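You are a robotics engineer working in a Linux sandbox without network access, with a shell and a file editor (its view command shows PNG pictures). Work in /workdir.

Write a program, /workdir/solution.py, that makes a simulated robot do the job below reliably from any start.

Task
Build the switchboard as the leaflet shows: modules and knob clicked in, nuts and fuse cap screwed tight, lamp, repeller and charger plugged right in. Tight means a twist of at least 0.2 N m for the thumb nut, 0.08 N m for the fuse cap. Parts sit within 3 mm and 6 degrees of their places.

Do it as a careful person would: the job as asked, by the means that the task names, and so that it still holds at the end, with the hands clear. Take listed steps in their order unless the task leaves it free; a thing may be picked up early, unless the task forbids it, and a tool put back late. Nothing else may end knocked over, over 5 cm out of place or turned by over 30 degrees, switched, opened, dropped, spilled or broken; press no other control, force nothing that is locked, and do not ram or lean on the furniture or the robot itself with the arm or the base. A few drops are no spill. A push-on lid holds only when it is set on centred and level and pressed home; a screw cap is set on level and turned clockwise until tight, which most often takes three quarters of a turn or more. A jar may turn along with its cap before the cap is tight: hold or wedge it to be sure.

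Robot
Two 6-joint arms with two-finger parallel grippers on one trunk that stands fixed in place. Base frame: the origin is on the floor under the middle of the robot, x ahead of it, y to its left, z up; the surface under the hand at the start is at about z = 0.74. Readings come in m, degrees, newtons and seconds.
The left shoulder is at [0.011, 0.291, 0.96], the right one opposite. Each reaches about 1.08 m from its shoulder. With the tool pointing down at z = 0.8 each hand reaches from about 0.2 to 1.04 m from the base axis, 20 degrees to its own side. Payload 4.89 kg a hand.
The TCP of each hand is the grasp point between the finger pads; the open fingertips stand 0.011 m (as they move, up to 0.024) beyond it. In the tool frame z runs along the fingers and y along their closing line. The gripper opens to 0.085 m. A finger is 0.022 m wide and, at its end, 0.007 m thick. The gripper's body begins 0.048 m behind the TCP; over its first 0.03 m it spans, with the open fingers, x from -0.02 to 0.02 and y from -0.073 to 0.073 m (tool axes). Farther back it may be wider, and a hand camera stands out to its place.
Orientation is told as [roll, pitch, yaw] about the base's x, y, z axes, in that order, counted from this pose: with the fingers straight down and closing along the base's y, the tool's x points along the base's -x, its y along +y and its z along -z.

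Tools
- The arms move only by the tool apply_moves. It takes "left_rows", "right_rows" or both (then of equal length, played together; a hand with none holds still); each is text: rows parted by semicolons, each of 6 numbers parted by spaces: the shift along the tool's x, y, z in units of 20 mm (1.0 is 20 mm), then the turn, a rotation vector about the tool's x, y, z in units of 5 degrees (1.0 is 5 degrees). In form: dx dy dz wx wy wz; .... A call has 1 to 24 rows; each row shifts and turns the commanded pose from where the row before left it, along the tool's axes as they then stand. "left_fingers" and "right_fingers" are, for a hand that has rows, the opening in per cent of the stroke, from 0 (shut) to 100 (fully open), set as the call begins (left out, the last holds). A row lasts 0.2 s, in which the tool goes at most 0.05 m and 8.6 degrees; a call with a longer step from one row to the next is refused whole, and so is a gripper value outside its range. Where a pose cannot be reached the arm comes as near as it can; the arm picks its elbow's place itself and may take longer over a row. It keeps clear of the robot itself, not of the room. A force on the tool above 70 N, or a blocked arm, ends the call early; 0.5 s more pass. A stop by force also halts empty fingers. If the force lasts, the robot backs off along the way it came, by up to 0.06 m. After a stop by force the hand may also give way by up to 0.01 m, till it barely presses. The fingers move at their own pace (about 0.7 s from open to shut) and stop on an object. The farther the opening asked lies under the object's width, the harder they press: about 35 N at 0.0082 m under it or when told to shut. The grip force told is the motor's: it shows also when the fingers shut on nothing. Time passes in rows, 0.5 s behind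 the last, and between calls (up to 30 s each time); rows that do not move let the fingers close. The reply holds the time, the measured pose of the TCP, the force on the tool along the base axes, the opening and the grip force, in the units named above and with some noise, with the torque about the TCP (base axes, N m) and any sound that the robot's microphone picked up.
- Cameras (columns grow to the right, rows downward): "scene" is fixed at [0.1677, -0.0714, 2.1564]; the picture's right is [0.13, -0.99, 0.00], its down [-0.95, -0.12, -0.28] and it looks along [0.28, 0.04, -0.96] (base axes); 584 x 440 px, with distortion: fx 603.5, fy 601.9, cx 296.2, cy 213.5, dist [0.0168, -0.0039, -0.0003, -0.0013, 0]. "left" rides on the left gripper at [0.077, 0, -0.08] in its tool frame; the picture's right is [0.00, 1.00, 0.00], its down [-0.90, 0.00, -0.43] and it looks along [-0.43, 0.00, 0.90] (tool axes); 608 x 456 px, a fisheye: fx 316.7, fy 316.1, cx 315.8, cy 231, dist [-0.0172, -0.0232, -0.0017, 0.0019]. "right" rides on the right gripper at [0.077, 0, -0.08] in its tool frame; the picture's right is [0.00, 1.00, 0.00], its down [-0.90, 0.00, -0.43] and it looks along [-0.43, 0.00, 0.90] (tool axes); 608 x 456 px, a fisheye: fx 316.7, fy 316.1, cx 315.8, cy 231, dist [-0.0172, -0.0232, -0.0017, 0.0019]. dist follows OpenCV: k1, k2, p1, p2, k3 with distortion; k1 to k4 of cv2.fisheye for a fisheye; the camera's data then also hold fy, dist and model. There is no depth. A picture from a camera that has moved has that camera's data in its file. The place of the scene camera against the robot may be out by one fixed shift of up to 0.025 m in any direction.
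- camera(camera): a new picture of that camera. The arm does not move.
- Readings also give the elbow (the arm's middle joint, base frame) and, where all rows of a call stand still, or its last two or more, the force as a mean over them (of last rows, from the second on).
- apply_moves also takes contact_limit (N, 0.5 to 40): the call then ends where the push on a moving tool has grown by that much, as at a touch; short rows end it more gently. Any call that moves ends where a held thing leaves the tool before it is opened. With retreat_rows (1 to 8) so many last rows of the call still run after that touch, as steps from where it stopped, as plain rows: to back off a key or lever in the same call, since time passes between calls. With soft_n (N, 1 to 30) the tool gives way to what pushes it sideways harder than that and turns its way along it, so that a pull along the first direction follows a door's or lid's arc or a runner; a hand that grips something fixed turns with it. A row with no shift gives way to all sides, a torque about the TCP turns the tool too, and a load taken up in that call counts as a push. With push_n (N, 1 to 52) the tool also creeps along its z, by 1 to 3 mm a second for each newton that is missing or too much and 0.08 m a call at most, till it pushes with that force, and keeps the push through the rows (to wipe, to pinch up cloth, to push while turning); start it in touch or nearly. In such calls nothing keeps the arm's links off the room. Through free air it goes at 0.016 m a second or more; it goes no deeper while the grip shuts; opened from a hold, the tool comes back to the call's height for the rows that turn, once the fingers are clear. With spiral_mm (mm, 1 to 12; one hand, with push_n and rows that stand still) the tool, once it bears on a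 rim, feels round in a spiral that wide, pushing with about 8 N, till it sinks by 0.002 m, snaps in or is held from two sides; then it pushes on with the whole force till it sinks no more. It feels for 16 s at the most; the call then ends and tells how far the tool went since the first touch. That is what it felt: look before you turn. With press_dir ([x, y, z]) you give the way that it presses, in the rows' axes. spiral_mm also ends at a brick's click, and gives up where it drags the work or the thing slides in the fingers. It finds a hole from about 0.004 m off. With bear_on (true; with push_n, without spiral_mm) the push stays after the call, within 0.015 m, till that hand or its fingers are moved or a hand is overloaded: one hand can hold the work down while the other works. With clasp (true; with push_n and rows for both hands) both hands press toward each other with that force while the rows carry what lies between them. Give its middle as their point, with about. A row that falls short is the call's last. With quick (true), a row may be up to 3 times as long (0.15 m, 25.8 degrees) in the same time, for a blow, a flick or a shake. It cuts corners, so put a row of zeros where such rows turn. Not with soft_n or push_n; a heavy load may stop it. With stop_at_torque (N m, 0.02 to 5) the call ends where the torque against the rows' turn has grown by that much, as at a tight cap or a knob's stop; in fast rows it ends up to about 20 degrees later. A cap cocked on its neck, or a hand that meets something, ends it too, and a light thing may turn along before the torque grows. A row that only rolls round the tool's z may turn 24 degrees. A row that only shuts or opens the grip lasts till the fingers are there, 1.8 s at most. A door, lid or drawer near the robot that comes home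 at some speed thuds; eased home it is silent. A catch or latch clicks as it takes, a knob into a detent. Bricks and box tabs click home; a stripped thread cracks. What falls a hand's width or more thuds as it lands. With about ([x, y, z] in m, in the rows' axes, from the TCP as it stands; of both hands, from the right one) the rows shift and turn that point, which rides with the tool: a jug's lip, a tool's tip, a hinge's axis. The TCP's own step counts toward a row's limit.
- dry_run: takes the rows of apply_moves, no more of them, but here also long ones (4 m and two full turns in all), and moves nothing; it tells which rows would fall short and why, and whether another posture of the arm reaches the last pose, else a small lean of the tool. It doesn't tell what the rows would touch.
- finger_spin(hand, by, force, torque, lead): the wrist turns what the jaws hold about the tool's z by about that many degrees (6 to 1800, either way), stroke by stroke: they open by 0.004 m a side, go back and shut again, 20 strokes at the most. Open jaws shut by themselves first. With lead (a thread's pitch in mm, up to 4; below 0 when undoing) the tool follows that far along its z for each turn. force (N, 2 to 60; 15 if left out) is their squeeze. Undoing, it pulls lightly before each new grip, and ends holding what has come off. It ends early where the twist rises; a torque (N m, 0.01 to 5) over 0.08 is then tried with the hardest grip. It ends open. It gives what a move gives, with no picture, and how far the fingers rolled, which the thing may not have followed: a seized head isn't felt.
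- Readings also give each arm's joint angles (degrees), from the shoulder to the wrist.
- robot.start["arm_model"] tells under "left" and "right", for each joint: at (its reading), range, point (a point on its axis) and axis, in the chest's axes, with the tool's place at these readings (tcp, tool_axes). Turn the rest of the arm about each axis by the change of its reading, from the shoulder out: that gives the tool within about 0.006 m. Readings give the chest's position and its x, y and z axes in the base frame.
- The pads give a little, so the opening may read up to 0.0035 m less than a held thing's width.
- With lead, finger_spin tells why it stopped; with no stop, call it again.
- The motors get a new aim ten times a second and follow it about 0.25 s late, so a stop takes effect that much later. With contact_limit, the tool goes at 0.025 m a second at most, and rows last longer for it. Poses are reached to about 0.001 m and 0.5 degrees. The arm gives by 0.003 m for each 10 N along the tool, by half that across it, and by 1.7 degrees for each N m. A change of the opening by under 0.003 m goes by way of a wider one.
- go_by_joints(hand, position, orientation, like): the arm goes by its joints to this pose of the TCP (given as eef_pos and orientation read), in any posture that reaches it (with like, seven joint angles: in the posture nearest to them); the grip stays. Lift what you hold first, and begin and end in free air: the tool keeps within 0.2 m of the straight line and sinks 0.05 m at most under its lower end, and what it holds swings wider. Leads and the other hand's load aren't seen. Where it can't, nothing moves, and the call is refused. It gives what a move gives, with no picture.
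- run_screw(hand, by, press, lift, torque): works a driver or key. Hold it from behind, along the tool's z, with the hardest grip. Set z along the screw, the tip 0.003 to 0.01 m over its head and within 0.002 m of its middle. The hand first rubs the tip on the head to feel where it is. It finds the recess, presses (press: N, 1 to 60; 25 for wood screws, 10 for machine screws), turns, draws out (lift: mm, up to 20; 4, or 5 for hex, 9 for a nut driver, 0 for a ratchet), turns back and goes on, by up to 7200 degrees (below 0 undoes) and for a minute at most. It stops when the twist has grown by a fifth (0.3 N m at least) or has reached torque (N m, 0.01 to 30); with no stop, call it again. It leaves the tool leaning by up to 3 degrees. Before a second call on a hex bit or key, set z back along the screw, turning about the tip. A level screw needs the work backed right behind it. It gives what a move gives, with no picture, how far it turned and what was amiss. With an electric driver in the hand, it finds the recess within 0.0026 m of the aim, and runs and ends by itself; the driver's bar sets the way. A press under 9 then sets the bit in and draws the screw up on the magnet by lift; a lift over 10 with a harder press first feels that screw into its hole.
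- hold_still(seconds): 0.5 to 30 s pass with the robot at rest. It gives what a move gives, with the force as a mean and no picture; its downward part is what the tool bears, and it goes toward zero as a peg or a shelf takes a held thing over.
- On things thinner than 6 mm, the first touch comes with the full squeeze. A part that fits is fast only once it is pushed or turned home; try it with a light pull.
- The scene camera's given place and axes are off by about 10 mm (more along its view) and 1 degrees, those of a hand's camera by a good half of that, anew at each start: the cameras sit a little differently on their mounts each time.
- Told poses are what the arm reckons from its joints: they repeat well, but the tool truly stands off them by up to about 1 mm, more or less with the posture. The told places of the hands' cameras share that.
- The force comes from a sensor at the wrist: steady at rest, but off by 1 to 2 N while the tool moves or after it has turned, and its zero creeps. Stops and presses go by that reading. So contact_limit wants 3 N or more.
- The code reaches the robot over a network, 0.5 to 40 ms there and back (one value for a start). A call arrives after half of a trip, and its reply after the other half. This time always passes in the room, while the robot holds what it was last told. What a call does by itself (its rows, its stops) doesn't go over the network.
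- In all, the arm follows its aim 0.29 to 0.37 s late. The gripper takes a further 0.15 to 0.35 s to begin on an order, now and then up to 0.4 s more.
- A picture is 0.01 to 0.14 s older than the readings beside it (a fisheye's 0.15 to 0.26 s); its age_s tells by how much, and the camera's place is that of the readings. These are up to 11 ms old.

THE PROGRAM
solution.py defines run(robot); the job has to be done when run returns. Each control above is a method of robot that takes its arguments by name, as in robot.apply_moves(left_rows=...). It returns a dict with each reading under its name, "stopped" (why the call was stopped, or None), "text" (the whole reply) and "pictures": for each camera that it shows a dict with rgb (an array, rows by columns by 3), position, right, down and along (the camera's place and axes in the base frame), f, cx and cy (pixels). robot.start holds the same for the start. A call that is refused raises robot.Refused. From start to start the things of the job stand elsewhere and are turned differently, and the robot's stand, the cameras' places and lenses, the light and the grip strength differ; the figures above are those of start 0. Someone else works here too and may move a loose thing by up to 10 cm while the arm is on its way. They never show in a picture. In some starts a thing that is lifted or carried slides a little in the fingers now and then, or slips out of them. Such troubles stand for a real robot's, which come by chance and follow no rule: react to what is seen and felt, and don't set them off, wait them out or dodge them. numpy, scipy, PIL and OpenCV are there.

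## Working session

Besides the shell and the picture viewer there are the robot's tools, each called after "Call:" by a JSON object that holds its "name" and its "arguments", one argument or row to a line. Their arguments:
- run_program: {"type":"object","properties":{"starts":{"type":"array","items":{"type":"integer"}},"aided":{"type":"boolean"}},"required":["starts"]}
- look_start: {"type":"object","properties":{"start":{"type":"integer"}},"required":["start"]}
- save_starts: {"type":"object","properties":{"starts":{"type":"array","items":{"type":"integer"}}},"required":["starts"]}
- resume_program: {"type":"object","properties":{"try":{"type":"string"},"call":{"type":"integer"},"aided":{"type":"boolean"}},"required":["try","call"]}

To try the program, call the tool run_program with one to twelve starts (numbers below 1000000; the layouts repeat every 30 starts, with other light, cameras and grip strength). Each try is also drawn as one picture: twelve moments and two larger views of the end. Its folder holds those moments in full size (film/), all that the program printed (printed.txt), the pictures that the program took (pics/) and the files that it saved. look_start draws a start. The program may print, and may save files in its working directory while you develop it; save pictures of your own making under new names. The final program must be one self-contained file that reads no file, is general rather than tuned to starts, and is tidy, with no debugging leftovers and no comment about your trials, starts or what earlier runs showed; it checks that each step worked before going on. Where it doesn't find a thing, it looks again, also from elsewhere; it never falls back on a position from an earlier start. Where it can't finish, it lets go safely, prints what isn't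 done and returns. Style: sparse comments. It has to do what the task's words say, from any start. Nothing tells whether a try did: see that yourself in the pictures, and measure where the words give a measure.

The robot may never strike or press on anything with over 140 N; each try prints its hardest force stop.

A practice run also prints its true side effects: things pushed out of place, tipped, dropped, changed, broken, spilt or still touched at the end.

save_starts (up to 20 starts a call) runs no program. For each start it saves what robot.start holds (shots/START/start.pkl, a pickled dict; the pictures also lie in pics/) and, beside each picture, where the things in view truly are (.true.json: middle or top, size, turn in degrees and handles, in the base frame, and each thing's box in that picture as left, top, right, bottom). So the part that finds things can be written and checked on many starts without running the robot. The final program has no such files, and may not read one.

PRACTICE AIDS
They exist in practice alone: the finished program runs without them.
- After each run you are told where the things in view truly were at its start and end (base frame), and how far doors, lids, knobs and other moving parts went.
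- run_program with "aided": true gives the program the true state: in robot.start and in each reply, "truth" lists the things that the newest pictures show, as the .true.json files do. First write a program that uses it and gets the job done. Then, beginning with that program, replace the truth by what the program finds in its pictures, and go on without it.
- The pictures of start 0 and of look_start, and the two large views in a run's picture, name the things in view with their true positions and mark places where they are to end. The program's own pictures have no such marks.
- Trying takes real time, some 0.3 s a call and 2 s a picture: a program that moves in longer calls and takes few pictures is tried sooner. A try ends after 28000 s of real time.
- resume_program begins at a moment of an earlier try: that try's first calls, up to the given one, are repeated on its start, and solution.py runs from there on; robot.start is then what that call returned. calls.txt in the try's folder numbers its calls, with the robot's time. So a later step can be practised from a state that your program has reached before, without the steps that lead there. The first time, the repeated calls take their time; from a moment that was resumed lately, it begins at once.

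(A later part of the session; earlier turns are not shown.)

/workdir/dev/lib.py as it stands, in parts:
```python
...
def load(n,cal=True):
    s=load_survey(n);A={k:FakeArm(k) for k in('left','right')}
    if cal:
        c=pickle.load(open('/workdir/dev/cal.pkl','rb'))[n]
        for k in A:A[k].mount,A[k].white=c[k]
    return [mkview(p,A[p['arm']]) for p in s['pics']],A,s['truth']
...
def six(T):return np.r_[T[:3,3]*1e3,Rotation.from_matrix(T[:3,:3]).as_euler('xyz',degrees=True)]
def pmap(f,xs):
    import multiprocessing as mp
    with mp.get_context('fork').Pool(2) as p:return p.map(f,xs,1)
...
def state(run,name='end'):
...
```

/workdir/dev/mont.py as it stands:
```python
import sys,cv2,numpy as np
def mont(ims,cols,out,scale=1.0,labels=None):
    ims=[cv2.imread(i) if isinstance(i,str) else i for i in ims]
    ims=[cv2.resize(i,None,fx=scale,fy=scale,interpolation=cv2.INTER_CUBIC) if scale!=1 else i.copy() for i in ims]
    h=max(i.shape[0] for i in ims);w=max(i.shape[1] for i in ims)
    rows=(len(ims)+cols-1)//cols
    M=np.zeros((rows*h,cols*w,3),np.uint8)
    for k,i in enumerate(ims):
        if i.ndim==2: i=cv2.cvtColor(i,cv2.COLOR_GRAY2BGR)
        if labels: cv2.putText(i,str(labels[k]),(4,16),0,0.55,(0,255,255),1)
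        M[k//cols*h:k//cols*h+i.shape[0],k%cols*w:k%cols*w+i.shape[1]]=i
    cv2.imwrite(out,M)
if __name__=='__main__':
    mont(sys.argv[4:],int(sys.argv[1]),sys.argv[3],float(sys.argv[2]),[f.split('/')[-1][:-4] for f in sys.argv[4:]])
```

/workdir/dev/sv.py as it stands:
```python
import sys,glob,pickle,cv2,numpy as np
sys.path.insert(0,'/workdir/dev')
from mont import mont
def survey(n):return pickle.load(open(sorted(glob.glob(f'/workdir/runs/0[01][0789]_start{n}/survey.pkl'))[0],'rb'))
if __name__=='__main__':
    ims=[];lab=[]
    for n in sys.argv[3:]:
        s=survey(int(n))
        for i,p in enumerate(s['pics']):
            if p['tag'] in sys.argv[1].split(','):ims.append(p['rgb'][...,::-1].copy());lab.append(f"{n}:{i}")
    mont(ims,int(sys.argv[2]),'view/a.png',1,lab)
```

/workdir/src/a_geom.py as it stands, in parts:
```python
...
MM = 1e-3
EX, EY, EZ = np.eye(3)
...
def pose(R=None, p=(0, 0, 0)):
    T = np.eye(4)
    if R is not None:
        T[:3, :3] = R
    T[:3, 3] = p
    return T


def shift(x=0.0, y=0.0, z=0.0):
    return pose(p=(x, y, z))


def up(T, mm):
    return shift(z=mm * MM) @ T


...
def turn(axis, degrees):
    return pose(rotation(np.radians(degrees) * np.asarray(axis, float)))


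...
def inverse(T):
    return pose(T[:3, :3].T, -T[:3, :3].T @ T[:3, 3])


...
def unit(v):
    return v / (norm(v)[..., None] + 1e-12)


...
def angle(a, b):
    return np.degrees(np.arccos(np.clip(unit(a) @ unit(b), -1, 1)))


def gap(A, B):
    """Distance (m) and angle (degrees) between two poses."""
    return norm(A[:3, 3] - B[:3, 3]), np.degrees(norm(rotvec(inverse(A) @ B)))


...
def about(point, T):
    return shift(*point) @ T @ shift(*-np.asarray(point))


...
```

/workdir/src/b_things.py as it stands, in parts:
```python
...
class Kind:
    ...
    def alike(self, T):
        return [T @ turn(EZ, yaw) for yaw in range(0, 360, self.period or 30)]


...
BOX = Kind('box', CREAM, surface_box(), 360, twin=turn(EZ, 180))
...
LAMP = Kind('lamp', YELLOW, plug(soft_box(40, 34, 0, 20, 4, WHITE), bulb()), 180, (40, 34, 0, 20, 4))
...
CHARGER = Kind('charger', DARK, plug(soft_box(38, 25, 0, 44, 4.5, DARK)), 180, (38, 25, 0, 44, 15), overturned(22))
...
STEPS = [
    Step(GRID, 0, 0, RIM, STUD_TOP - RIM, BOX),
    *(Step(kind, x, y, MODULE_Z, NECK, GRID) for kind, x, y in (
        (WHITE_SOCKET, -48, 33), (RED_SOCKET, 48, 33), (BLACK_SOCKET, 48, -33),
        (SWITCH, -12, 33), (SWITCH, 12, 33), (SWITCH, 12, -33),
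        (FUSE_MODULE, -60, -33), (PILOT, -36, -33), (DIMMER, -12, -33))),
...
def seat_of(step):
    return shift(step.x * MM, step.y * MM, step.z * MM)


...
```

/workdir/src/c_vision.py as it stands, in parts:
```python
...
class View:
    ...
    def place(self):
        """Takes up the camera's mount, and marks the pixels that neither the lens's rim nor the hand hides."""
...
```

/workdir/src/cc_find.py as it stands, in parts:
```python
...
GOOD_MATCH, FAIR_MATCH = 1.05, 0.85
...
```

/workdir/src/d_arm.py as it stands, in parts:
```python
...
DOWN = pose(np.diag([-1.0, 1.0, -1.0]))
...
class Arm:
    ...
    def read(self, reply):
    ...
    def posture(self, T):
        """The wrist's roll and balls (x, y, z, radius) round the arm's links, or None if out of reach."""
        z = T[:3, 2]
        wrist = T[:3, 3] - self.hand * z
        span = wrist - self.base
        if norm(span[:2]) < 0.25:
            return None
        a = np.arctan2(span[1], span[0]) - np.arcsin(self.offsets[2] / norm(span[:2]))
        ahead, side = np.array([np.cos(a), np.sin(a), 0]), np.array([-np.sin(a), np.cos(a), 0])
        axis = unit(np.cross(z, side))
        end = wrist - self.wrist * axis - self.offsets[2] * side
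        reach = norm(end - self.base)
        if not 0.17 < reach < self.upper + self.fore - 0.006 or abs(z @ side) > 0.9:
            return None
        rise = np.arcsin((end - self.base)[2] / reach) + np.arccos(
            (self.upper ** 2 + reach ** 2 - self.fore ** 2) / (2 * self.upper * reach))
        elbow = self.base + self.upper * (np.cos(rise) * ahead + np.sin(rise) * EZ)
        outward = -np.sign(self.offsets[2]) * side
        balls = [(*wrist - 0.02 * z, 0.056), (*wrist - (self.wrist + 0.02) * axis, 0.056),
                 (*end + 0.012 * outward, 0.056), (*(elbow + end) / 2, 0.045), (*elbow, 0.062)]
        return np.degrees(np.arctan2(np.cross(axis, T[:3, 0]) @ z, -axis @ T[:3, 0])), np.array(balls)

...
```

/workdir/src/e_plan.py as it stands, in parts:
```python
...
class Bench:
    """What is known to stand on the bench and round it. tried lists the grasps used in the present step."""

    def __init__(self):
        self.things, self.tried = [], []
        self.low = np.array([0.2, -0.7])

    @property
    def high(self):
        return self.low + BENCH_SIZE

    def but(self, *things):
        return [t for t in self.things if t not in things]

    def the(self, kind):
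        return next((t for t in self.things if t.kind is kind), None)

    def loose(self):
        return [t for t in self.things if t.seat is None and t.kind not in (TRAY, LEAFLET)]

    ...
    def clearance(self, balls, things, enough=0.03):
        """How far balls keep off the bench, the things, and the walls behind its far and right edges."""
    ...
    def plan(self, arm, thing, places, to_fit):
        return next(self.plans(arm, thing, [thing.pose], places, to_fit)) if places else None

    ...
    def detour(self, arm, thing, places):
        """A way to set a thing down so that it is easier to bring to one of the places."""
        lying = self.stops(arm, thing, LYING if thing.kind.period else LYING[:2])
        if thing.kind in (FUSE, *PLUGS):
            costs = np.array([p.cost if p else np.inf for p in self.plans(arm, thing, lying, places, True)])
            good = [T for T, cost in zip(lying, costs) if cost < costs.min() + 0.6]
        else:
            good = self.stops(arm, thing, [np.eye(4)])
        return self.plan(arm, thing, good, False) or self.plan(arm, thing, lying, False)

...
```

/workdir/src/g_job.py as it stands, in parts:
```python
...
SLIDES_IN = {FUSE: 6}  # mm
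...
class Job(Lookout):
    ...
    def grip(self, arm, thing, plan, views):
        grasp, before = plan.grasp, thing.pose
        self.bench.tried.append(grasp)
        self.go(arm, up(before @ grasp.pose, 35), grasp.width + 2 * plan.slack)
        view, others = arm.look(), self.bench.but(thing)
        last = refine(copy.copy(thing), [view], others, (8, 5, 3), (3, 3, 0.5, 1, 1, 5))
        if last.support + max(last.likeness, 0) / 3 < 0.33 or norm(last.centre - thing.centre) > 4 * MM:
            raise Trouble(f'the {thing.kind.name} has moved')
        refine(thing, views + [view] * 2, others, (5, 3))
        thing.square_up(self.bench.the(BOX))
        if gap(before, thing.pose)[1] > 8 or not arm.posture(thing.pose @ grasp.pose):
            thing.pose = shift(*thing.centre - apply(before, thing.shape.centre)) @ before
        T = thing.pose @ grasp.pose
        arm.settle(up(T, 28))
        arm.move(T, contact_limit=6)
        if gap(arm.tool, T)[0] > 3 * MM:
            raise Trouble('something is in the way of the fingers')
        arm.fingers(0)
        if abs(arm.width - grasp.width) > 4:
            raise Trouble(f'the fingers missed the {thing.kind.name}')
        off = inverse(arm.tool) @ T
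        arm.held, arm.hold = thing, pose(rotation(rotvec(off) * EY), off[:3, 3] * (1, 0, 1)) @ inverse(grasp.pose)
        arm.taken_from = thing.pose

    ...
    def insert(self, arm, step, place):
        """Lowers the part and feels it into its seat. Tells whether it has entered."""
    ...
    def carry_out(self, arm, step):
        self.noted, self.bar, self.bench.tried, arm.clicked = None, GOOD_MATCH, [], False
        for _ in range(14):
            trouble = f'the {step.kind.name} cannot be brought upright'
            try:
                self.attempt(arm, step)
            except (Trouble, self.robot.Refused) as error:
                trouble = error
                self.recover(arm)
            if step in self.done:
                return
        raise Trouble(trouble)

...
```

View /workdir/runs/042_start1030/film/10_2403s.png

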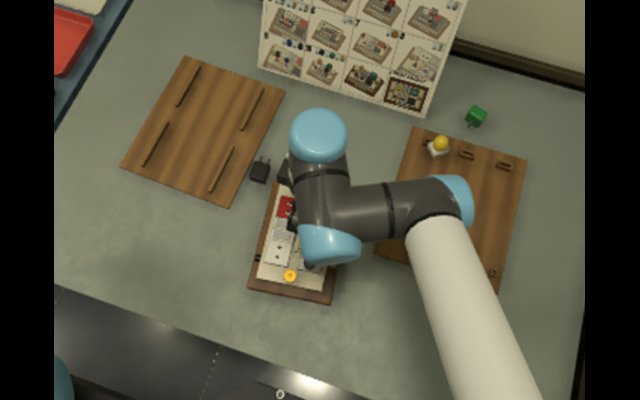

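View /workdir/runs/042_start1030/film/11_2853s.png

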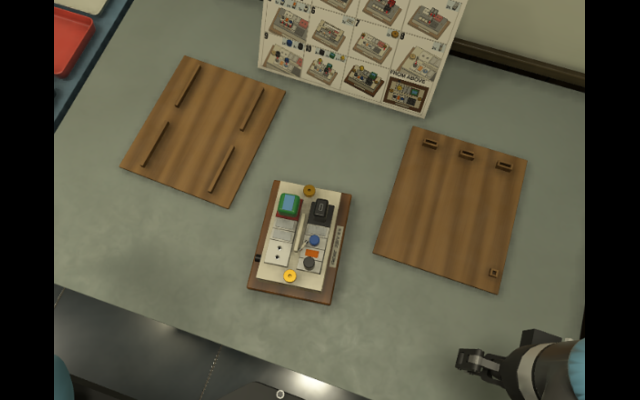

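```bash
cd /workdir && cat dev/t22.py dev/lib.py | head -70; grep -n "^# plan\|^# study lamp" runs/042_start1027/log.txt | tail -12 | cut -c1-200
```

```text
from pv import *
for run in '035_start99','041_start1011':
    j=state(run);b=j.bench;t=b.the(FUSE);arm=j.right;t0=time.time()
    print(six(inverse(b.the(BOX).pose)@t.pose),apply(inverse(b.the(BOX).pose),t.centre)*1e3,len(grasps(FUSE,False)))
    places=FUSE.alike(up(b.the(BOX).pose@seat_of(STEPS[13]),6))
    for p in b.plan(arm,t,places,True),b.detour(arm,t,places),b.aside(arm,t):print(p and (round(p.cost,2),p.grasp.width,p.slack,six(p.grasp.pose)),round(time.time()-t0))
for run,ids,spot in('041_start1002',(154,155),(568,-53,742)),('041_start1005',(151,152),(578,-140,755)):
    P=pics(run);b=state(run,'s13').bench
    for t in find_fuse([pview(P[i]) for i in ids],b.but(b.the(FUSE)),*around(np.array(spot)*MM,.05)):print(run,t.centre*1e3,t.tilt,t.merit)
import os;os.environ.setdefault('OMP_NUM_THREADS','1');os.environ.setdefault('OPENBLAS_NUM_THREADS','1')
import glob,pickle,sys,time
sys.path.insert(0,'/workdir/dev')
for _f in sorted(glob.glob('/workdir/src/*.py')):exec(compile(open(_f).read(),_f,'exec'))
from mont import mont
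from sv import survey as load_survey
cv2.setNumThreads(1)
np.set_printoptions(precision=2,suppress=True,linewidth=170)
class FakeArm:
    def __init__(s,name,mount=None):s.name=name;s.mount=MOUNT.copy() if mount is None else mount.copy();s.white=np.array([120.,125,105])
def mkview(p,arm):
    u,_,v=np.linalg.svd(np.array([p['right'],p['down'],p['along']]).T)
    arm.tool=p.get('tool',pose(u@v,p['position'])@inverse(MOUNT));arm.width=p.get('width',85.3);w=View(p,arm);w.tag=p.get('tag');return w
def load(n,cal=True):
    s=load_survey(n);A={k:FakeArm(k) for k in('left','right')}
    if cal:
        c=pickle.load(open('/workdir/dev/cal.pkl','rb'))[n]
        for k in A:A[k].mount,A[k].white=c[k]
    return [mkview(p,A[p['arm']]) for p in s['pics']],A,s['truth']
def gam(i,g=0.7):return (255*(i/255.)**g).astype(np.uint8)
def draw(v,sh,T,n=400,pad=1.2,dots=True):
    idx,ac,col=sh.outline(apply(inverse(T),v.eye));uv=v.project(apply(T,sh.edges[idx,:3]))
    m=(uv.min(0)+uv.max(0))/2;s=n/((uv.max(0)-uv.min(0)).max()*pad+6)
    A=np.array([[s,0,n/2-s*m[0]],[0,s,n/2-s*m[1]]]);im=gam(cv2.warpAffine(v.rgb[...,::-1].copy(),A,(n,n),flags=cv2.INTER_CUBIC))
    for p in uv if dots else []:cv2.circle(im,tuple(int(v) for v in np.round(16*(A@[*p,1]))),10,(255,0,255),-1,cv2.LINE_AA,4)
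    return im
def at(x,y,z,yaw):return shift(x,y,z)@turn(EZ,yaw)
def six(T):return np.r_[T[:3,3]*1e3,Rotation.from_matrix(T[:3,:3]).as_euler('xyz',degrees=True)]
def pmap(f,xs):
    import multiprocessing as mp
    with mp.get_context('fork').Pool(2) as p:return p.map(f,xs,1)
import functools as _ft;print=_ft.partial(print,flush=True)
def ortho(v,c,w,h,res,grid=0):
    u,t=np.meshgrid((np.arange(w)-w/2)*res,(np.arange(h)-h/2)*res)
    uv=v.project(np.array(c)+u[...,None]*-EY-t[...,None]*EX);im=gam((sample(v.rgb,uv)*(.3+.7*sample(v.free,uv)[...,None]))[...,::-1].astype(np.uint8)).copy()
    if grid:
        for x in np.arange(0,1.3,grid):
            r=int(round(h/2-(x-c[0])/res))
            if 0<=r<h:im[r,::5]=(255,255,0);cv2.putText(im,'%.0f'%(x*1e3),(0,r),0,.4,(0,0,255))
        for y in np.arange(-1,1,grid):
            r=int(round(w/2-(y-c[1])/res))
            if 0<=r<w:im[::5,r]=(255,255,0);cv2.putText(im,'%.0f'%(y*1e3),(r-14,h-3),0,.35,(0,0,255))
    return im
def room(tr):
    return [np.array(t['centre']) for t in tr if t['name']=='fuse module'][0]*[1,1,0]-[.603,-.243,0]
PAL=np.array([(90,110,90),(30,60,100),(255,255,255),(170,220,240),(0,0,0),(160,130,130),(0,0,255),(0,200,0),(255,0,0),(255,220,100),(0,255,255),(0,170,200),(0,120,255),(255,0,255)],np.uint8)
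def classes(v):
    w=v.votes(v.image);c=w[...,:ANY].argmax(-1);c[w[...,:ANY].max(-1)<.2]=ANY;return PAL[c]
KN={k.name:k for k in list(globals().values()) if isinstance(k,Kind)}
def found(n):return [Thing(KN[a],T) for a,T in pickle.load(open('/workdir/dev/found.pkl','rb'))[n]]
def state(run,name='end'):
    S=pickle.load(open(f'/workdir/runs/{run}/chk.pkl','rb'))[name]
    class Rb:start=S['start']
    j=Job(Rb)
    for n,d in S['things']:t=Thing(KN[n],d['pose']);vars(t).update(d);j.bench.things.append(t)
    j.bench.low=S["lim"][0]
    for a in(j.left,j.right):d,h=S['arms'][a.name];vars(a).update(d);a.held=None if h is None else j.bench.things[h]
    return j

_vi=View.__init__
def _vinit(v,p,a):_vi(v,p,a);v.picture=p;v.rgb=p['rgb']
```

```bash
cd /workdir && cat > dev/t23.py <<'E'
from pv import *
j=state('042_start1030','s17');b=j.bench;arm=j.right
def tool(p,o):return pose(Rotation.from_euler('xyz',o,degrees=True).as_matrix(),np.array(p)*MM)@DOWN
oth=b.but(b.the(CHARGER))
for p,o in(([651.2,159.5,803.7],[-0.3,-40.0,1.9]),([651.2,159.5,768.7],[-0.3,-40.0,1.9]),([649.6,159.4,797.1],[0.3,-47.3,1.2])):
    P=arm.posture(tool(p,o));print(P[1]*1e3,[round(1e3*b.clearance(x[None],oth,.1),1) for x in P[1]])
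j=state('042_start1027');b=j.bench;arm=j.right;t=b.the(LAMP)
for x in b.loose():print(x.kind.name,six(x.pose),six(inverse(b.the(BOX).pose)@x.pose))
places=LAMP.alike(b.the(BOX).pose@seat_of(STEPS[18]))
for p in b.plan(arm,t,places,True),b.detour(arm,t,places):print(p and (round(p.cost,2),p.grasp.width,p.slack,six(p.grasp.pose),six(p.place)))
print(six(b.the(BOX).pose))
E
cd dev && python t23.py; grep -n "plan\|study lamp" ../runs/042_start1027/log.txt | tail -12 | cut -c1-200
```

```text
[[ 482.83  155.29 1004.42   56.  ]
 [ 420.6    87.6   924.69   56.  ]
 [ 531.15   -9.29  935.42   56.  ]
 [ 419.1   -94.6  1072.29   45.  ]
 [ 315.12 -188.8  1209.16   62.  ]] [100.0, np.float64(48.0), np.float64(39.0), 100.0, 100.0]
[[ 482.83  155.29  969.42   56.  ]
 [ 420.6    87.6   889.69   56.  ]
 [ 531.15   -9.29  900.42   56.  ]
 [ 424.41  -89.8  1044.26   45.  ]
 [ 325.72 -179.19 1188.09   62.  ]] [np.float64(92.8), np.float64(28.3), np.float64(4.0), 100.0, 100.0]
[[ 457.11  154.    974.79   56.  ]
 [ 403.98   90.21  885.8    56.  ]
 [ 515.66   -5.14  898.37   56.  ]
 [ 413.03  -85.76 1045.1    45.  ]
 [ 318.64 -175.1  1191.84   62.  ]] [np.float64(98.3), np.float64(24.5), np.float64(2.0), 100.0, 100.0]
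charger [ 644.6  -285.35  760.24   89.9     0.15  -89.97] [314.14  87.75  18.79  90.34   0.42   1.33]
fuse [ 653.4  -403.    739.72    1.13   -0.1    -0.02] [431.46  99.37  -2.19   1.39  -0.54  91.28]
lamp [ 550.76 -345.25  758.2   155.04  -89.53 -155.14] [376.13  -4.69  15.76 151.9  -89.01 -60.71]
(np.float64(2.24), 34, 6, array([ 14.  ,   0.  ,  26.68, 180.  , -40.  , 180.  ]), array([598.45,  78.17, 809.63,   0.43,   0.27,  88.7 ]))
(np.float64(0.45), 34, 6, array([ 13.28,   0.  ,  10.  ,   0.  , -90.  ,   0.  ]), array([ 549.21, -345.76,  760.  ,    0.  ,  -90.  ,    0.  ]))
[563.83  30.61 740.61  -0.43  -0.27 -91.3 ]
1856:#  refine study lamp [331, 332] 3.9 -0.1 6.3 -0.2 -13.4 0.0 s0.74 l0.84
1857:#  study lamp 543.2 -346.0 762.6 178.6 -76.2 -178.9
1858:#  plan None
1859:#  plan ('cost 0.60 lean 90 w34 slack 6/3', '21.8 0.0 10.0 0.0 -90.0 0.0', '549.2 -345.8 760.0 0.0 -90.0 0.0')
1880:#  refine study lamp [334, 335] 4.1 -0.2 6.4 -0.3 -13.3 0.7 s0.71 l0.85
1881:#  study lamp 543.3 -345.8 762.3 -178.4 -76.1 178.0
1882:#  plan None
1883:#  plan ('cost 0.61 lean 90 w34 slack 6/3', '19.3 0.0 10.0 0.0 -90.0 0.0', '549.2 -345.8 760.0 0.0 -90.0 0.0')
1905:#  refine study lamp [337, 338] 4.0 0.5 6.0 0.6 -11.9 -0.2 s0.65 l0.84
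1906:#  study lamp 543.6 -345.8 762.3 179.6 -76.5 -179.3
1907:#  plan None
1908:#  plan ('cost 0.60 lean 90 w34 slack 6/3', '19.3 0.0 10.0 0.0 -90.0 0.0', '549.2 -345.8 760.0 0.0 -90.0 0.0')<sys>:0: UserWarning: Gimbal lock detected. Setting third angle to zero since it is not possible to uniquely determine all angles.
```

```bash
cd /workdir && cat dev/ed.py && cat > /tmp/p.py <<'E'
import sys;sys.path.insert(0,'/workdir/dev')
def sub(f,a,b):
    p='/workdir/src/'+f;s=open(p).read();assert s.count(a)==1,(f,a,s.count(a));open(p,'w').write(s.replace(a,b))
sub('d_arm.py',"(*end + 0.012 * outward, 0.056), (*(elbow + end) / 2, 0.045), (*elbow, 0.062)]","(*end + 0.003 * outward, 0.065), (*(elbow + end) / 2, 0.062), (*elbow, 0.062)]")
sub('g_job.py',"""        if gap(before, thing.pose)[1] > 8 or not arm.posture(thing.pose @ grasp.pose):
""","""        posture = arm.posture(thing.pose @ grasp.pose)
        if gap(before, thing.pose)[1] > 8 or not posture or self.bench.clearance(posture[1], others) < 0:
""")
sub('e_plan.py','''    """What is known to stand on the bench and round it. tried lists the grasps used in the present step."""

    def __init__(self):
        self.things, self.tried = [], []
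''','''    """What is known to stand on the bench and round it.

    tried lists the grasps used in the present step, and bad_sides the sides from which its part could not be fitted.
    """

    def __init__(self):
        self.things, self.tried, self.bad_sides = [], [], []
''')
sub('e_plan.py',"""            good = [T for T, cost in zip(lying, costs) if cost < costs.min() + 0.6]
""","""            costs += [2 * sum(angle(T[2, :3], side) < 30 for side in self.bad_sides) for T in lying]
            self.bad_sides.append(thing.pose[2, :3])
            good = [T for T, cost in zip(lying, costs) if cost < costs.min() + 0.6]
""")
sub('g_job.py',"""        self.noted, self.bar, self.bench.tried, arm.clicked = None, GOOD_MATCH, [], False
""","""        self.noted, self.bar, arm.clicked = None, GOOD_MATCH, False
        self.bench.tried, self.bench.bad_sides = [], []
""")
E
python /tmp/p.py; awk 'length>120' src/*.py; cat > dev/t23.py <<'E'
from pv import *
import warnings;warnings.simplefilter('ignore')
j=state('042_start1027');b=j.bench;arm=j.right;t=b.the(LAMP)
places=LAMP.alike(b.the(BOX).pose@seat_of(STEPS[18]))
tip=lambda:pose(Rotation.from_euler('xyz',[178.6,-76.2,-178.9],degrees=True).as_matrix(),np.array([543.2,-346,762.6])*MM)
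t.pose=tip()
for i in range(5):
    t0=time.time();p=b.plan(arm,t,places,True)
    if p:print('direct',p.cost);break
    p=b.detour(arm,t,places);print(p and (round(p.cost,2),p.grasp.width,p.slack,six(p.grasp.pose),six(p.place),p.place[2,:3]),round(time.time()-t0))
    t.pose=p.place
    if abs(p.place[2,0])>.9:t.pose=about(t.centre,turn(unit(np.cross(EZ,t.pose[:3,2])),13.5))@t.pose;t.pose=shift(z=.74-t.foot)@t.pose;print(' tilt',t.tilt)
E
cd dev && python t23.py
```

```text
def sub(f,a,b):
    f='/workdir/'+f;s=open(f).read();assert s.count(a)==1,(f,a,s.count(a));open(f,'w').write(s.replace(a,b))
def between(f,a,b,new):
    f='/workdir/'+f;s=open(f).read();assert s.count(a)==1,(f,a,s.count(a));i=s.index(a);j=s.index(b,i) if b else len(s);open(f,'w').write(s[:i]+new+s[j:])
(np.float64(0.48), 34, 6, array([ 13.08,   0.  ,   7.69,   0.  , -80.  ,   0.  ]), array([ 549.21, -345.76,  760.  ,    0.  ,  -90.  ,    0.  ]), array([1., 0., 0.])) 21
 tilt 103.49999999995899
(np.float64(3.02), 72, 6, array([ 10.93,   9.17,  19.21,  90.  ,  -0.  , -50.  ]), array([ 530.  , -364.97,  757.  ,   90.  ,    0.  ,  180.  ]), array([0., 1., 0.])) 20
direct 2.335414172586061
```

```bash
cd /workdir && cat > dev/t24.py <<'E'
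from pv import *
import warnings,os;warnings.simplefilter('ignore')
runs={}
for f in sorted(glob.glob('/workdir/runs/0[34]*/chk.pkl')+glob.glob('/workdir/runs/02[89]*/chk.pkl')):
    r=f.split('/')[-2]
    try:
        if 's18' in pickle.load(open(f,'rb')) and r[:3] not in('041','042'):runs[int(r.split('start')[1])%30]=r
        elif 's13' in pickle.load(open(f,'rb')):runs.setdefault(int(r.split('start')[1])%30,r)
    except Exception as e:pass
print(sorted(runs))
def one(n):
    r=runs[n];out=[]
    for i in (11,12,13,14,15):
        try:j=state(r,f's{i}')
        except KeyError:continue
        b=j.bench;arm=j.right;s=STEPS[i];t=next((t for t in b.loose() if t.kind is s.kind),None)
        if t is None:continue
        places=s.kind.alike(up(b.the(BOX).pose@seat_of(s),SLIDES_IN.get(s.kind,0)))
        p=b.plan(arm,t,places,True);d=''
        if not p:p=b.detour(arm,t,places);d='d'
        out.append(f"{i}:{d}{p and round(float(p.cost),2)}")
    return f'{n} {r} '+' '.join(out)
for l in pmap(one,sorted(runs)):print(l)
E
cd dev && time timeout 560 python t24.py
```

```text
[0, 1, 2, 3, 4, 5, 6, 7, 8, 9, 10, 11, 12, 13, 14, 15, 16, 17, 18, 19, 20, 21, 22, 23, 24, 25, 26, 27, 28, 29]
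0 040_start120 11:0.04 12:0.03 13:0.54 14:0.0 15:0.04
1 034_start91 11:0.04 12:0.06 13:0.0 14:0.49 15:0.01
2 033_start62 11:0.03 12:0.05 13:0.0 14:0.04 15:0.04
3 032_start33 11:0.04 12:0.05 13:0.01 14:0.04 15:0.01
4 034_start94 11:0.03 12:0.05 13:0.54 14:0.02 15:0.05
5 034_start95 11:0.04 12:0.83 13:0.54 14:0.48 15:0.01
6 032_start36 11:0.0 12:0.03 13:0.0 14:0.04 15:0.0
7 033_start67 11:0.04 12:0.03 13:0.02 14:0.49 15:0.04
8 040_start128 11:0.05 12:d0.73 13:0.04 14:0.83 15:0.04
9 028_start39 11:0.89 12:0.03 13:0.54 14:0.04 15:0.0
10 035_start100 11:0.01 12:0.01 13:0.03 14:dNone 15:0.0
11 034_start101 11:0.05 12:0.06 13:0.55 14:0.49 15:0.03
12 041_start1002 11:0.03 12:0.04 13:0.03 14:dNone 15:0.0
13 032_start73 11:0.05 12:0.05 13:0.55 14:0.84 15:0.04
14 040_start134 11:0.05 12:0.05 13:0.56 14:0.49 15:0.01
15 040_start135 11:0.05 12:0.03 13:0.56 14:dNone 15:0.0
16 040_start136 11:0.03 12:0.05 13:0.02 14:0.04 15:d2.64
17 032_start77 11:0.05 12:0.05 13:0.02 14:0.5 15:0.0
18 040_start138 11:0.04 12:0.02 13:0.54 14:0.05 15:0.03
19 028_start49 11:0.03 12:0.04 13:0.74 14:0.85 15:0.05
20 040_start140 11:0.03 12:0.05 13:0.0 14:0.03 15:0.03
21 028_start51 11:0.04 12:0.01 13:0.01 14:0.84 15:0.01
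22 035_start112 11:0.05 12:0.01 13:0.03 14:dNone 15:0.04
23 040_start143 11:0.05 12:0.04 13:0.03 14:0.0 15:0.03
24 034_start114 11:0.05 12:0.13 13:0.03 14:dNone 15:0.0
25 042_start1045 11:0.05 12:0.01 13:0.04 14:0.05 15:0.0
26 033_start86 11:0.0 12:0.02 13:0.01 14:0.05 15:0.02
27 034_start117 11:0.07 12:0.04 13:0.04 14:0.03 15:0.03
28 034_start118 11:0.05 12:0.78 13:0.03 14:0.01 15:0.01
29 034_start119 11:0.01 12:0.0 13:0.03 14:0.02 15:0.03
real	0m24.489s
user	0m46.951s
sys	0m0.186s
```

```bash
cd /workdir/dev && sed -i 's/        if t is None:continue/        if t is None:continue\n        t.square_up(b.the(BOX))/; s/for i in (11,12,13,14,15):/for i in (*range(1,10),14,16,17,18):/' t24.py && time timeout 570 python t24.py | cut -c1-170
```

```text
[0, 1, 2, 3, 4, 5, 6, 7, 8, 9, 10, 11, 12, 13, 14, 15, 16, 17, 18, 19, 20, 21, 22, 23, 24, 25, 26, 27, 28, 29]
0 040_start120 1:0.0 2:0.0 3:0.0 4:0.48 5:0.47 6:d1.03 7:0.23 8:0.5 9:0.49 14:0.0 16:2.74 17:d1.01 18:2.94
1 034_start91 1:0.01 2:0.01 3:0.01 4:0.37 5:0.37 6:d0.49 7:0.21 8:0.44 9:0.43 14:0.48 16:d1.23 17:0.01 18:0.0
2 033_start62 1:0.02 2:0.02 3:0.02 4:0.4 5:0.35 6:0.89 7:0.02 8:0.43 9:0.3 14:0.03 16:d1.34 17:0.01 18:0.02
3 032_start33 1:0.04 2:0.05 3:0.07 4:0.4 5:0.39 6:0.31 7:0.13 8:0.37 9:0.3 14:0.01 16:d1.24 17:0.16 18:0.12
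4 034_start94 1:0.02 2:0.02 3:0.04 4:0.41 5:0.39 6:d0.46 7:0.17 8:0.43 9:0.41 14:0.01 16:d1.07 17:0.02 18:0.02
5 034_start95 1:0.04 2:0.01 3:0.02 4:0.41 5:0.42 6:0.42 7:0.17 8:0.41 9:0.4 14:0.46 16:d0.97 17:0.02 18:0.02
6 032_start36 1:0.11 2:0.01 3:0.11 4:0.36 5:0.37 6:0.34 7:0.08 8:0.36 9:0.35 14:0.03 16:1.76 17:0.11 18:0.23
7 033_start67 1:0.02 2:0.01 3:0.01 4:0.42 5:0.36 6:0.7 7:d4.29 8:d2.55 9:0.42 14:0.49 16:d1.11 17:0.02 18:0.02
8 040_start128 1:0.08 2:0.07 3:0.06 4:0.38 5:d0.46 6:0.38 7:0.06 8:0.36 9:0.27 14:0.83 16:1.64 17:0.07 18:d0.46
9 028_start39 1:0.07 2:0.02 3:0.02 4:0.42 5:0.41 6:0.34 7:0.18 8:0.44 9:0.42 14:0.02 16:d1.02 17:0.02 18:0.01
10 035_start100 1:0.07 2:0.07 3:0.08 4:0.37 5:0.33 6:0.38 7:0.08 8:0.39 9:0.37 14:d0.8 16:d1.14 17:d0.75 18:0.08
11 034_start101 1:0.1 2:0.1 3:0.11 4:0.36 5:0.37 6:0.36 7:0.11 8:0.38 9:0.37 14:0.47 16:d1.03 17:0.13 18:0.1
12 041_start1002 1:0.0 2:0.0 3:0.0 4:0.48 5:0.47 6:0.41 7:0.0 8:0.36 9:0.45 14:d0.92 16:d1.1 17:2.54 18:0.0
13 032_start73 1:0.03 2:0.04 3:0.05 4:0.38 5:1.69 6:0.37 7:0.14 8:0.41 9:0.37 14:0.85 16:2.52 17:0.04 18:0.03
14 040_start134 1:0.06 2:0.06 3:0.07 4:0.38 5:0.38 6:d0.95 7:0.05 8:0.39 9:0.38 14:0.49 16:0.05 17:0.05 18:0.05
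15 040_start135 1:0.05 2:0.05 3:0.07 4:0.72 5:0.38 6:d1.05 7:0.14 8:0.4 9:0.38 14:d0.94 16:1.72 17:0.06 18:0.04
16 040_start136 1:0.01 2:0.0 3:0.0 4:0.43 5:0.35 6:0.45 7:0.19 8:0.43 9:0.42 14:0.05 16:2.32 17:0.0 18:0.11
17 032_start77 1:0.07 2:0.08 3:0.09 4:0.36 5:0.35 6:0.69 7:0.12 8:0.38 9:0.28 14:0.53 16:d1.04 17:0.08 18:0.07
18 040_start138 1:0.12 2:0.09 3:0.11 4:0.35 5:0.34 6:0.88 7:0.12 8:0.38 9:0.37 14:0.02 16:d1.35 17:0.14 18:d1.28
19 028_start49 1:0.1 2:0.12 3:0.1 4:0.36 5:d1.0 6:0.34 7:0.12 8:0.38 9:0.26 14:0.84 16:d1.25 17:0.12 18:0.12
20 040_start140 1:0.21 2:0.05 3:0.06 4:0.37 5:d0.95 6:0.37 7:0.13 8:0.4 9:0.38 14:0.04 16:d1.2 17:0.06 18:0.05
21 028_start51 1:0.06 2:0.03 3:0.03 4:0.93 5:0.41 6:0.29 7:0.17 8:0.41 9:0.39 14:0.83 16:d1.17 17:0.06 18:0.1
22 035_start112 1:0.01 2:0.03 3:0.11 4:0.36 5:0.32 6:d0.91 7:0.1 8:0.28 9:0.38 14:d0.94 16:d1.23 17:d0.76 18:0.17
23 040_start143 1:0.14 2:0.05 3:0.05 4:0.37 5:d0.91 6:0.39 7:0.13 8:0.4 9:0.27 14:0.01 16:d1.04 17:0.14 18:0.11
24 034_start114 1:0.2 2:0.01 3:0.02 4:0.41 5:d0.46 6:0.4 7:0.16 8:0.43 9:0.41 14:d2.41 16:2.19 17:d0.75 18:0.14
25 042_start1045 1:0.03 2:0.01 3:0.01 4:0.41 5:0.31 6:0.43 7:0.17 8:0.43 9:0.43 14:0.05 16:2.64 17:0.01 18:0.02
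26 033_start86 1:0.09 2:0.1 3:0.1 4:0.38 5:0.37 6:0.55 7:0.11 8:0.35 9:0.34 14:0.03 16:2.4 17:0.1 18:2.72
27 034_start117 1:0.02 2:0.03 3:0.02 4:0.69 5:0.39 6:d0.89 7:0.17 8:0.43 9:0.42 14:0.05 16:2.24 17:0.05 18:0.14
28 034_start118 1:0.07 2:0.08 3:0.09 4:0.26 5:0.36 6:d0.58 7:0.12 8:0.38 9:0.33 14:0.01 16:d0.98 17:0.08 18:0.07
29 034_start119 1:0.06 2:0.07 3:0.08 4:0.38 5:d0.45 6:d0.96 7:0.07 8:0.37 9:0.36 14:0.02 16:2.01 17:0.13 18:0.06
real	2m17.076s
user	4m27.173s
sys	0m0.535s
```

```bash
cd /workdir && cat src/c_vision.py
```

```text
# ---------------------------------------------------------------- pictures

# Each colour from shade to glare, against the bench: log R/G, log B/G, log brightness, spreads of the first two.
TONES = {
    BENCH: [(0, -.07, -1, .014, .03), (0, -.02, -.35, .009, .016), (0, 0, .15, .008, .012)],
    WOOD: [(.37, -.5, -1.45, .05, .08), (.31, -.38, -.6, .035, .06), (.29, -.3, -.35, .035, .06),
           (.19, -.08, -.15, .03, .04)],
    WHITE: [(.11, -.15, -.8, .045, .06), (.07, -.02, -.2, .022, .035), (.055, .045, .4, .015, .022),
            (.02, .06, .6, .03, .05)],
    CREAM: [(.125, -.21, -.9, .03, .045), (.11, -.13, -.3, .02, .03), (.08, -.04, .45, .013, .022)],
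    DARK: [(.28, -.42, -1.95, .06, .09), (.1, -.15, -1.85, .07, .08), (.03, -.03, -1.45, .04, .05),
           (.04, .01, -.9, .022, .03), (.05, .05, -.1, .013, .02)],
    GREY: [(.18, -.28, -1.4, .07, .09), (.035, 0, -.9, .022, .035), (.025, .055, -.2, .01, .016)],
    RED: [(1.15, -.6, -1.5, .16, .15), (1.2, -.17, -.65, .15, .07), (.6, 0, -.15, .09, .04), (.25, .05, .3, .05, .03)],
    GREEN: [(-.55, -.85, -1.6, .13, .12), (-.66, -.58, -.7, .08, .08), (-.25, -.2, -.1, .06, .06)],
    BLUE: [(-.4, .3, -1.6, .16, .17), (-.55, .62, -.75, .12, .09), (-.3, .5, -.45, .08, .07), (-.08, .26, 0, .05, .06)],
    SKY: [(-.31, .15, -1, .05, .07), (-.31, .29, .15, .025, .03)],
    YELLOW: [(.22, -1.25, -1, .04, .17), (.19, -1.05, 0, .022, .11), (.13, -.55, .3, .025, .12)],
    BRASS: [(.48, -1.8, -1.2, .13, .35), (.31, -1.2, -.6, .035, .25), (.28, -.95, .2, .035, .13),
            (.05, -.55, .45, .05, .15), (.02, -.12, .62, .03, .07)],
    ORANGE: [(.68, -2.3, -.4, .05, .3), (.65, -.9, -.2, .05, .2), (.55, -.8, -.9, .06, .15), (.35, -.35, .3, .07, .1)],
}


@functools.cache
def colour_table():
    """For each tint and brightness, how much (-1 to 1) it speaks for each colour."""
    u, v, light = np.meshgrid(0.06 * np.sinh((np.arange(96) - 46) / 12), 0.08 * np.sinh((np.arange(96) - 54) / 12),
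                              np.arange(32) / 10 - 2.4, indexing='ij', sparse=True)
    density = np.zeros((ANY + 1, 96, 96, 32))
    for colour, knots in TONES.items():
        line = np.concatenate([np.linspace(a, b, 12) for a, b in zip(knots, knots[1:])])
        for u0, v0, light0, du, dv in line:
            density[colour] += (np.exp(-0.5 * ((u - u0) / du) ** 2) / du * np.exp(-0.5 * ((v - v0) / dv) ** 2) / dv
                                * np.exp(-0.5 * ((light - light0) / 0.2) ** 2) / len(line))
    ground = density[BENCH] + density[WOOD]
    things = density.sum(0) - ground
    against = np.array([density[WOOD] + things, density[BENCH] + things] + [ground + 0.03 * things] * (ANY - 1))
    table = (density - against) / (density + against + 0.3)
    table[ANY] = -0.3 * table[:2].max(0)
    table[WOOD] = np.maximum(table[WOOD], -0.5 - 0.5 * table[BENCH])
    table[WHITE] = np.maximum(table[WHITE], np.minimum(0.45 * table[GREY] - 0.55, 4 * (light + 0.85)))
    table[DARK] = np.maximum(table[DARK], np.minimum(np.clip(-2 * (light + 0.95), -1, 0.6),
                                                     0.2 - table[[RED, GREEN, BLUE, BRASS]].max(0)))
    return np.moveaxis(table, 0, -1).astype(np.float32)


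def sample(image, uv):
    return cv2.remap(image, uv.astype(np.float32), None, cv2.INTER_LINEAR)


class View:
    def __init__(self, picture, arm):
        self.arm, self.tool, self.opening = arm, arm.tool.copy(), round(arm.width)
        self.size = picture['rgb'].shape[:2]
        self.focal = np.array([picture['f'], picture['fy']])
        self.middle = np.array([picture['cx'], picture['cy']])
        self.lens = np.r_[picture['dist'][::-1], 1]
        self.image = cv2.GaussianBlur(picture['rgb'].astype(np.float32), (0, 0), 0.7)
        self.place()

    def place(self):
        """Takes up the camera's mount, and marks the pixels that neither the lens's rim nor the hand hides."""
        self.pose = self.tool @ self.arm.mount
        self.eye = self.pose[:3, 3]
        free = np.zeros(self.size, np.uint8)
        cv2.circle(free, tuple(self.middle.astype(int)), int(self.focal[0]), 1, -1)
        for solid in gripper(self.opening).solids[:-3]:
            free &= ~self.cover(apply(self.tool, solid.edges[:, :3]))
        self.free = cv2.erode(free, np.ones((7, 7), np.uint8), borderValue=0).astype(np.float32)

    def project(self, points):
        q = (points - self.eye) @ self.pose[:3, :3]
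        r = np.hypot(q[..., 0], q[..., 1]) + 1e-12
        theta = np.minimum(np.arctan2(r, q[..., 2]), 1.5)
        return q[..., :2] * (theta * np.polyval(self.lens, theta * theta) / r)[..., None] * self.focal + self.middle

    def cover(self, points):
        area = np.zeros(self.size, np.uint8)
        points = points[(points - self.eye) @ self.pose[:3, 2] > 0]
        if len(points):
            cv2.fillConvexPoly(area, cv2.convexHull(self.project(points).round().astype(np.int32)), 1)
        return area

    def rays(self, uv):
        q = (uv - self.middle) / self.focal
        r = theta = norm(q) + 1e-12
        for _ in range(5):
            theta = r / np.polyval(self.lens, theta * theta)
        return np.concatenate([q * (np.sin(theta) / r)[..., None], np.cos(theta)[..., None]], -1) @ self.pose[:3, :3].T

    def votes(self, rgb):
        level = rgb / self.arm.white.astype(np.float32) + 0.03
        u = np.arcsinh(np.log(level[..., 0] / level[..., 1]) / 0.06) * 12 + 46.5
        v = np.arcsinh(np.log(level[..., 2] / level[..., 1]) / 0.08) * 12 + 54.5
        light = np.log(level.mean(-1)) * 10 + 24.5
        votes = colour_table()[u.clip(0, 95).astype(int), v.clip(0, 95).astype(int), light.clip(0, 31).astype(int)]
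        for colour in (WHITE, CREAM, BRASS):
            votes[(rgb[..., 0] > 245) & (rgb[..., 1] > 190), colour] = 0.8
        return votes

    def votes_at(self, uv):
        return self.votes(sample(self.image, uv))

    def agreement(self, profile, colours):
        """How well the colours on the two sides of each step suit those of the shape."""
        votes = self.votes(profile)
        rows = np.arange(len(colours))
        result = 1.0
        for side, own, other in ((votes[:, :-10], *colours.T), (votes[:, 10:], *colours.T[::-1])):
            known = ((own != NOTHING) & (own != ANY))[:, None]
            outside = ((own == NOTHING) & (other != ANY))[:, None]
            result = result * (1 + 0.8 * known * np.minimum(side[rows, :, own], 0)
                               - 0.4 * outside * np.maximum(side[rows, :, other], 0))
        return result


class Change(View):
    """A view that speaks against things where an earlier one from the same place shows the same."""

    def __init__(self, view, before, moved_by):
        vars(self).update(vars(view))
        uv = plane(*map(np.arange, view.size), 0)[..., 1::-1]
        uv = before.project(apply(inverse(moved_by), view.eye + 0.27 * view.rays(uv)))
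        free = view.free * sample(before.free, uv) > 0.9
        earlier = before.image * np.median(view.image[free] / (sample(before.image, uv)[free] + 0.1), 0)
        was = min((sample(earlier, uv + step) for step in itertools.product(range(-4, 5), repeat=2)),
                  key=lambda image: np.abs(image - view.image)[free].mean())
        near = np.ones((3, 3), np.uint8)
        change = np.maximum(view.image - cv2.dilate(was, near), cv2.erode(was, near) - view.image).max(-1)
        fresh = cv2.morphologyEx((free & (change > 3 + 0.08 * was.mean(-1))).astype(np.uint8), cv2.MORPH_OPEN, near)
        self.fresh = cv2.erode(cv2.dilate(fresh, near, iterations=5), near, iterations=4).astype(np.float32)

    def votes_at(self, uv):
        votes, fresh = super().votes_at(uv), sample(self.fresh, uv)[..., None]
        votes[..., ANY] = 1
        return fresh * votes + (1 - fresh) * (votes - 1) / 2


def first_depth(things, eye, rays):
    depth = np.full(len(rays), np.inf)
    for thing in things:
        shape, T, to = thing.shape, thing.pose, thing.centre - eye
        near = np.flatnonzero(to @ to - (rays @ to) ** 2 < shape.radius ** 2)
        if len(near):
            depth[near] = np.minimum(depth[near], shape.cast(apply(inverse(T), eye), rays[near] @ T[:3, :3])[0])
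    return depth


class Edges:
    """The steps in colour that a view shows across the outline of a shape."""

    def __init__(self, view, shape, T, reach, others):
        index, across, colours = shape.outline(apply(inverse(T), view.eye))
        points = apply(T, shape.edges[index, :3])
        uv = view.project(points)
        seen = first_depth(others, view.eye, unit(points - view.eye)) > norm(points - view.eye) - 1.5 * MM
        if len(index):
            seen &= sample(view.free, uv[None])[0] > 0.9
        self.count = seen.sum()
        if not self.count:
            return
        index, across, colours, self.points, self.uv = index[seen], across[seen], colours[seen], points[seen], uv[seen]
        slope = np.stack([view.project(self.points + 1e-5 * e) - self.uv for e in np.eye(3)], -1) / 1e-5
        along = np.einsum('nij,nj->ni', slope, shape.edges[index, 3:6] @ T[:3, :3].T)
        self.length = norm(along) * shape.edges[index, 13]
        along = unit(along)
        normal = along[:, ::-1] * (-1, 1)
        normal *= np.sign(np.einsum('ni,nij,nj->n', normal, slope, across @ T[:3, :3].T))[:, None]
        self.slope = np.einsum('ni,nij->nj', normal, slope)

        steps = np.arange(-reach - 2.5, reach + 2.6, 0.5)
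        line = self.uv[:, None] + steps[:, None] * normal[:, None]
        profile = sum(sample(view.image, line + k * along[:, None]) for k in (-1.2, 0, 1.2)) / 3
        change = norm(profile[:, 5:-3] - profile[:, 3:-5])
        before, here, after = change[:, :-2], change[:, 1:-1], change[:, 2:]
        floor = 2.0 + 0.025 * profile[:, 5:-5].mean(-1)
        strength = (here >= before) * (here > after) * here ** 2 / (here ** 2 + floor ** 2) * (here > 0.6 * floor)
        strength *= sample(view.free, line[:, 5:-5]) * view.agreement(profile, colours)
        offset = steps[5:-5] + 0.25 * (before - after) / np.minimum(before - 2 * here + after, -1e-6)
        best = np.argsort(-strength, 1)[:, :5]
        self.strength = np.take_along_axis(strength, best, 1)
        self.offset = np.take_along_axis(offset, best, 1) * (self.strength > 0)


def fit(shape, start, views, spread, reaches=(8, 4, 3), others=(), axes=None, mount=False):
    """Draws a shape's outline onto the edges in the views.

    spread tells how far the start may be off (mm and degrees, along axes). With mount, the camera's
    turn about the TCP is fitted too. Gives the pose and the share of the outline that lies on edges.
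    """
    T = start.copy()
    frame = np.kron(np.eye(2), np.eye(3) if axes is None else axes[:3, :3])
    scale = np.r_[np.array(spread[:3]) * MM, np.radians(spread[3:])]
    rest = [0.01 if mount else 1e-8] * 3 + [0.4 * MM if len(views) > 1 else 1e-8] * (3 * len(views))
    prior = np.diag(1 / np.r_[scale, rest] ** 2)
    prior[:6, :6] = frame @ prior[:6, :6] @ frame.T
    total, support = np.zeros(len(prior)), 0.0
    for reach in reaches:
        centre = apply(T, shape.centre)
        found, rows = [], []
        for i, view in enumerate(views):
            sway = slice(9 + 3 * i, 12 + 3 * i)
            e = Edges(view, shape, shift(*total[sway]) @ T, reach, others)
            if e.count:
                J = np.zeros((e.count, len(prior)))
                J[:, :3] = J[:, sway] = e.slope
                J[:, 3:6] = np.cross(e.points - centre, e.slope)
                J[:, 6:9] = -np.cross(e.points - view.tool[:3, 3], e.slope) @ view.tool[:3, :3]
                found.append(e)
                rows.append(J)
        if sum(e.count for e in found) < 8:
            return T, 0.0
        J = np.concatenate(rows)
        offset, strength, length = (np.concatenate([getattr(e, name) for e in found])
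                                    for name in ('offset', 'strength', 'length'))
        x = np.zeros(len(prior))
        for blur in np.geomspace(reach / 2, max(0.6, reach / 8), 10):
            pull = strength * np.exp(-0.5 * ((offset - (J @ x)[:, None]) / blur) ** 2)
            hold = pull.sum(1) + 1e-9
            weight = hold / (hold + 0.25) * length / (2 * blur ** 2)
            x = np.linalg.solve(J.T @ (J * weight[:, None]) + prior,
                                J.T @ (weight * (pull * offset).sum(1) / hold) - prior @ total)
        total += x
        T = shift(*x[:3]) @ about(centre, pose(rotation(x[3:6]))) @ T
        close = strength * np.exp(-0.5 * (offset - (J @ x)[:, None]) ** 2)
        support = length @ close.max(1) / length.sum()
        if mount:
            views[0].arm.mount = pose(rotation(x[6:9])) @ views[0].arm.mount
            for view in views:
                view.place()
    return T, support


def find_fingers(views):
    """Shifts the camera's mount till the open fingers stand where the mean of the views shows them."""
    arm = views[0].arm
    mean = copy.copy(views[0])
    mean.image = np.mean([view.image for view in views], 0)
    mean.free = np.ones_like(mean.free)
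    solids = gripper(STROKE).solids
    pads = Shape([Solid(s.corners / MM, ANY, crease=80) for s in solids[:2]])
    index, across, colours = gripper(STROKE).outline(arm.mount[:3, 3])
    rim = (colours.min(1) == NOTHING) & (gripper(STROKE).owner[index] < 2)
    points = gripper(STROKE).edges[index[rim], :3]
    outward = across[rim] * np.where(colours[rim, 1:] == NOTHING, 1.2, -1.2) * MM
    shifts = np.array(list(itertools.product(np.arange(-24, 25, 1.5) * MM, repeat=3)))[::2]
    light = np.minimum(mean.image.mean(-1), 0.7 * np.median(mean.image))
    inside, outside = (sample(light, mean.project(apply(mean.tool, points + s * outward + shifts[:, None])))
                       for s in SIDES)
    T = mean.tool @ shift(*shifts[(outside - inside).sum(1).argmax()])
    T, _ = fit(pads, T, [mean], (3, 3, 3, 1e-3, 1e-3, 1e-3), (6, 4, 3, 3), [Thing(Kind('hand', DARK, solids[2:]), T)])
    arm.mount = inverse(T) @ mean.tool @ arm.mount
    for view in views:
        view.place()


def bench_colour(views):
    spots = np.stack(np.meshgrid(np.arange(0.3, 0.9, 0.005), np.arange(-0.5, 0.4, 0.005), BENCH_Z), -1)[:, :, 0]
    pixels = []
    for view in views:
        uv = view.project(spots)
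        pixels.append(sample(cv2.blur(view.image, (5, 5)), uv)[sample(view.free, uv) > 0.9] + 1)
    pixels = np.concatenate(pixels)
    tint = np.log(pixels[:, ::2] / pixels[:, 1:2])
    bins = np.arange(-0.35, 0.2, 0.01)
    counts = ndimage.gaussian_filter(np.histogram2d(*tint.T, (bins, bins))[0], 1)
    peak = bins[list(np.unravel_index(counts.argmax(), counts.shape))] + 0.005
    alike = norm(tint - peak) < 0.03
    return np.insert(np.exp(tint[alike].mean(0)), 1, 1) * np.median(pixels[alike, 1])
```

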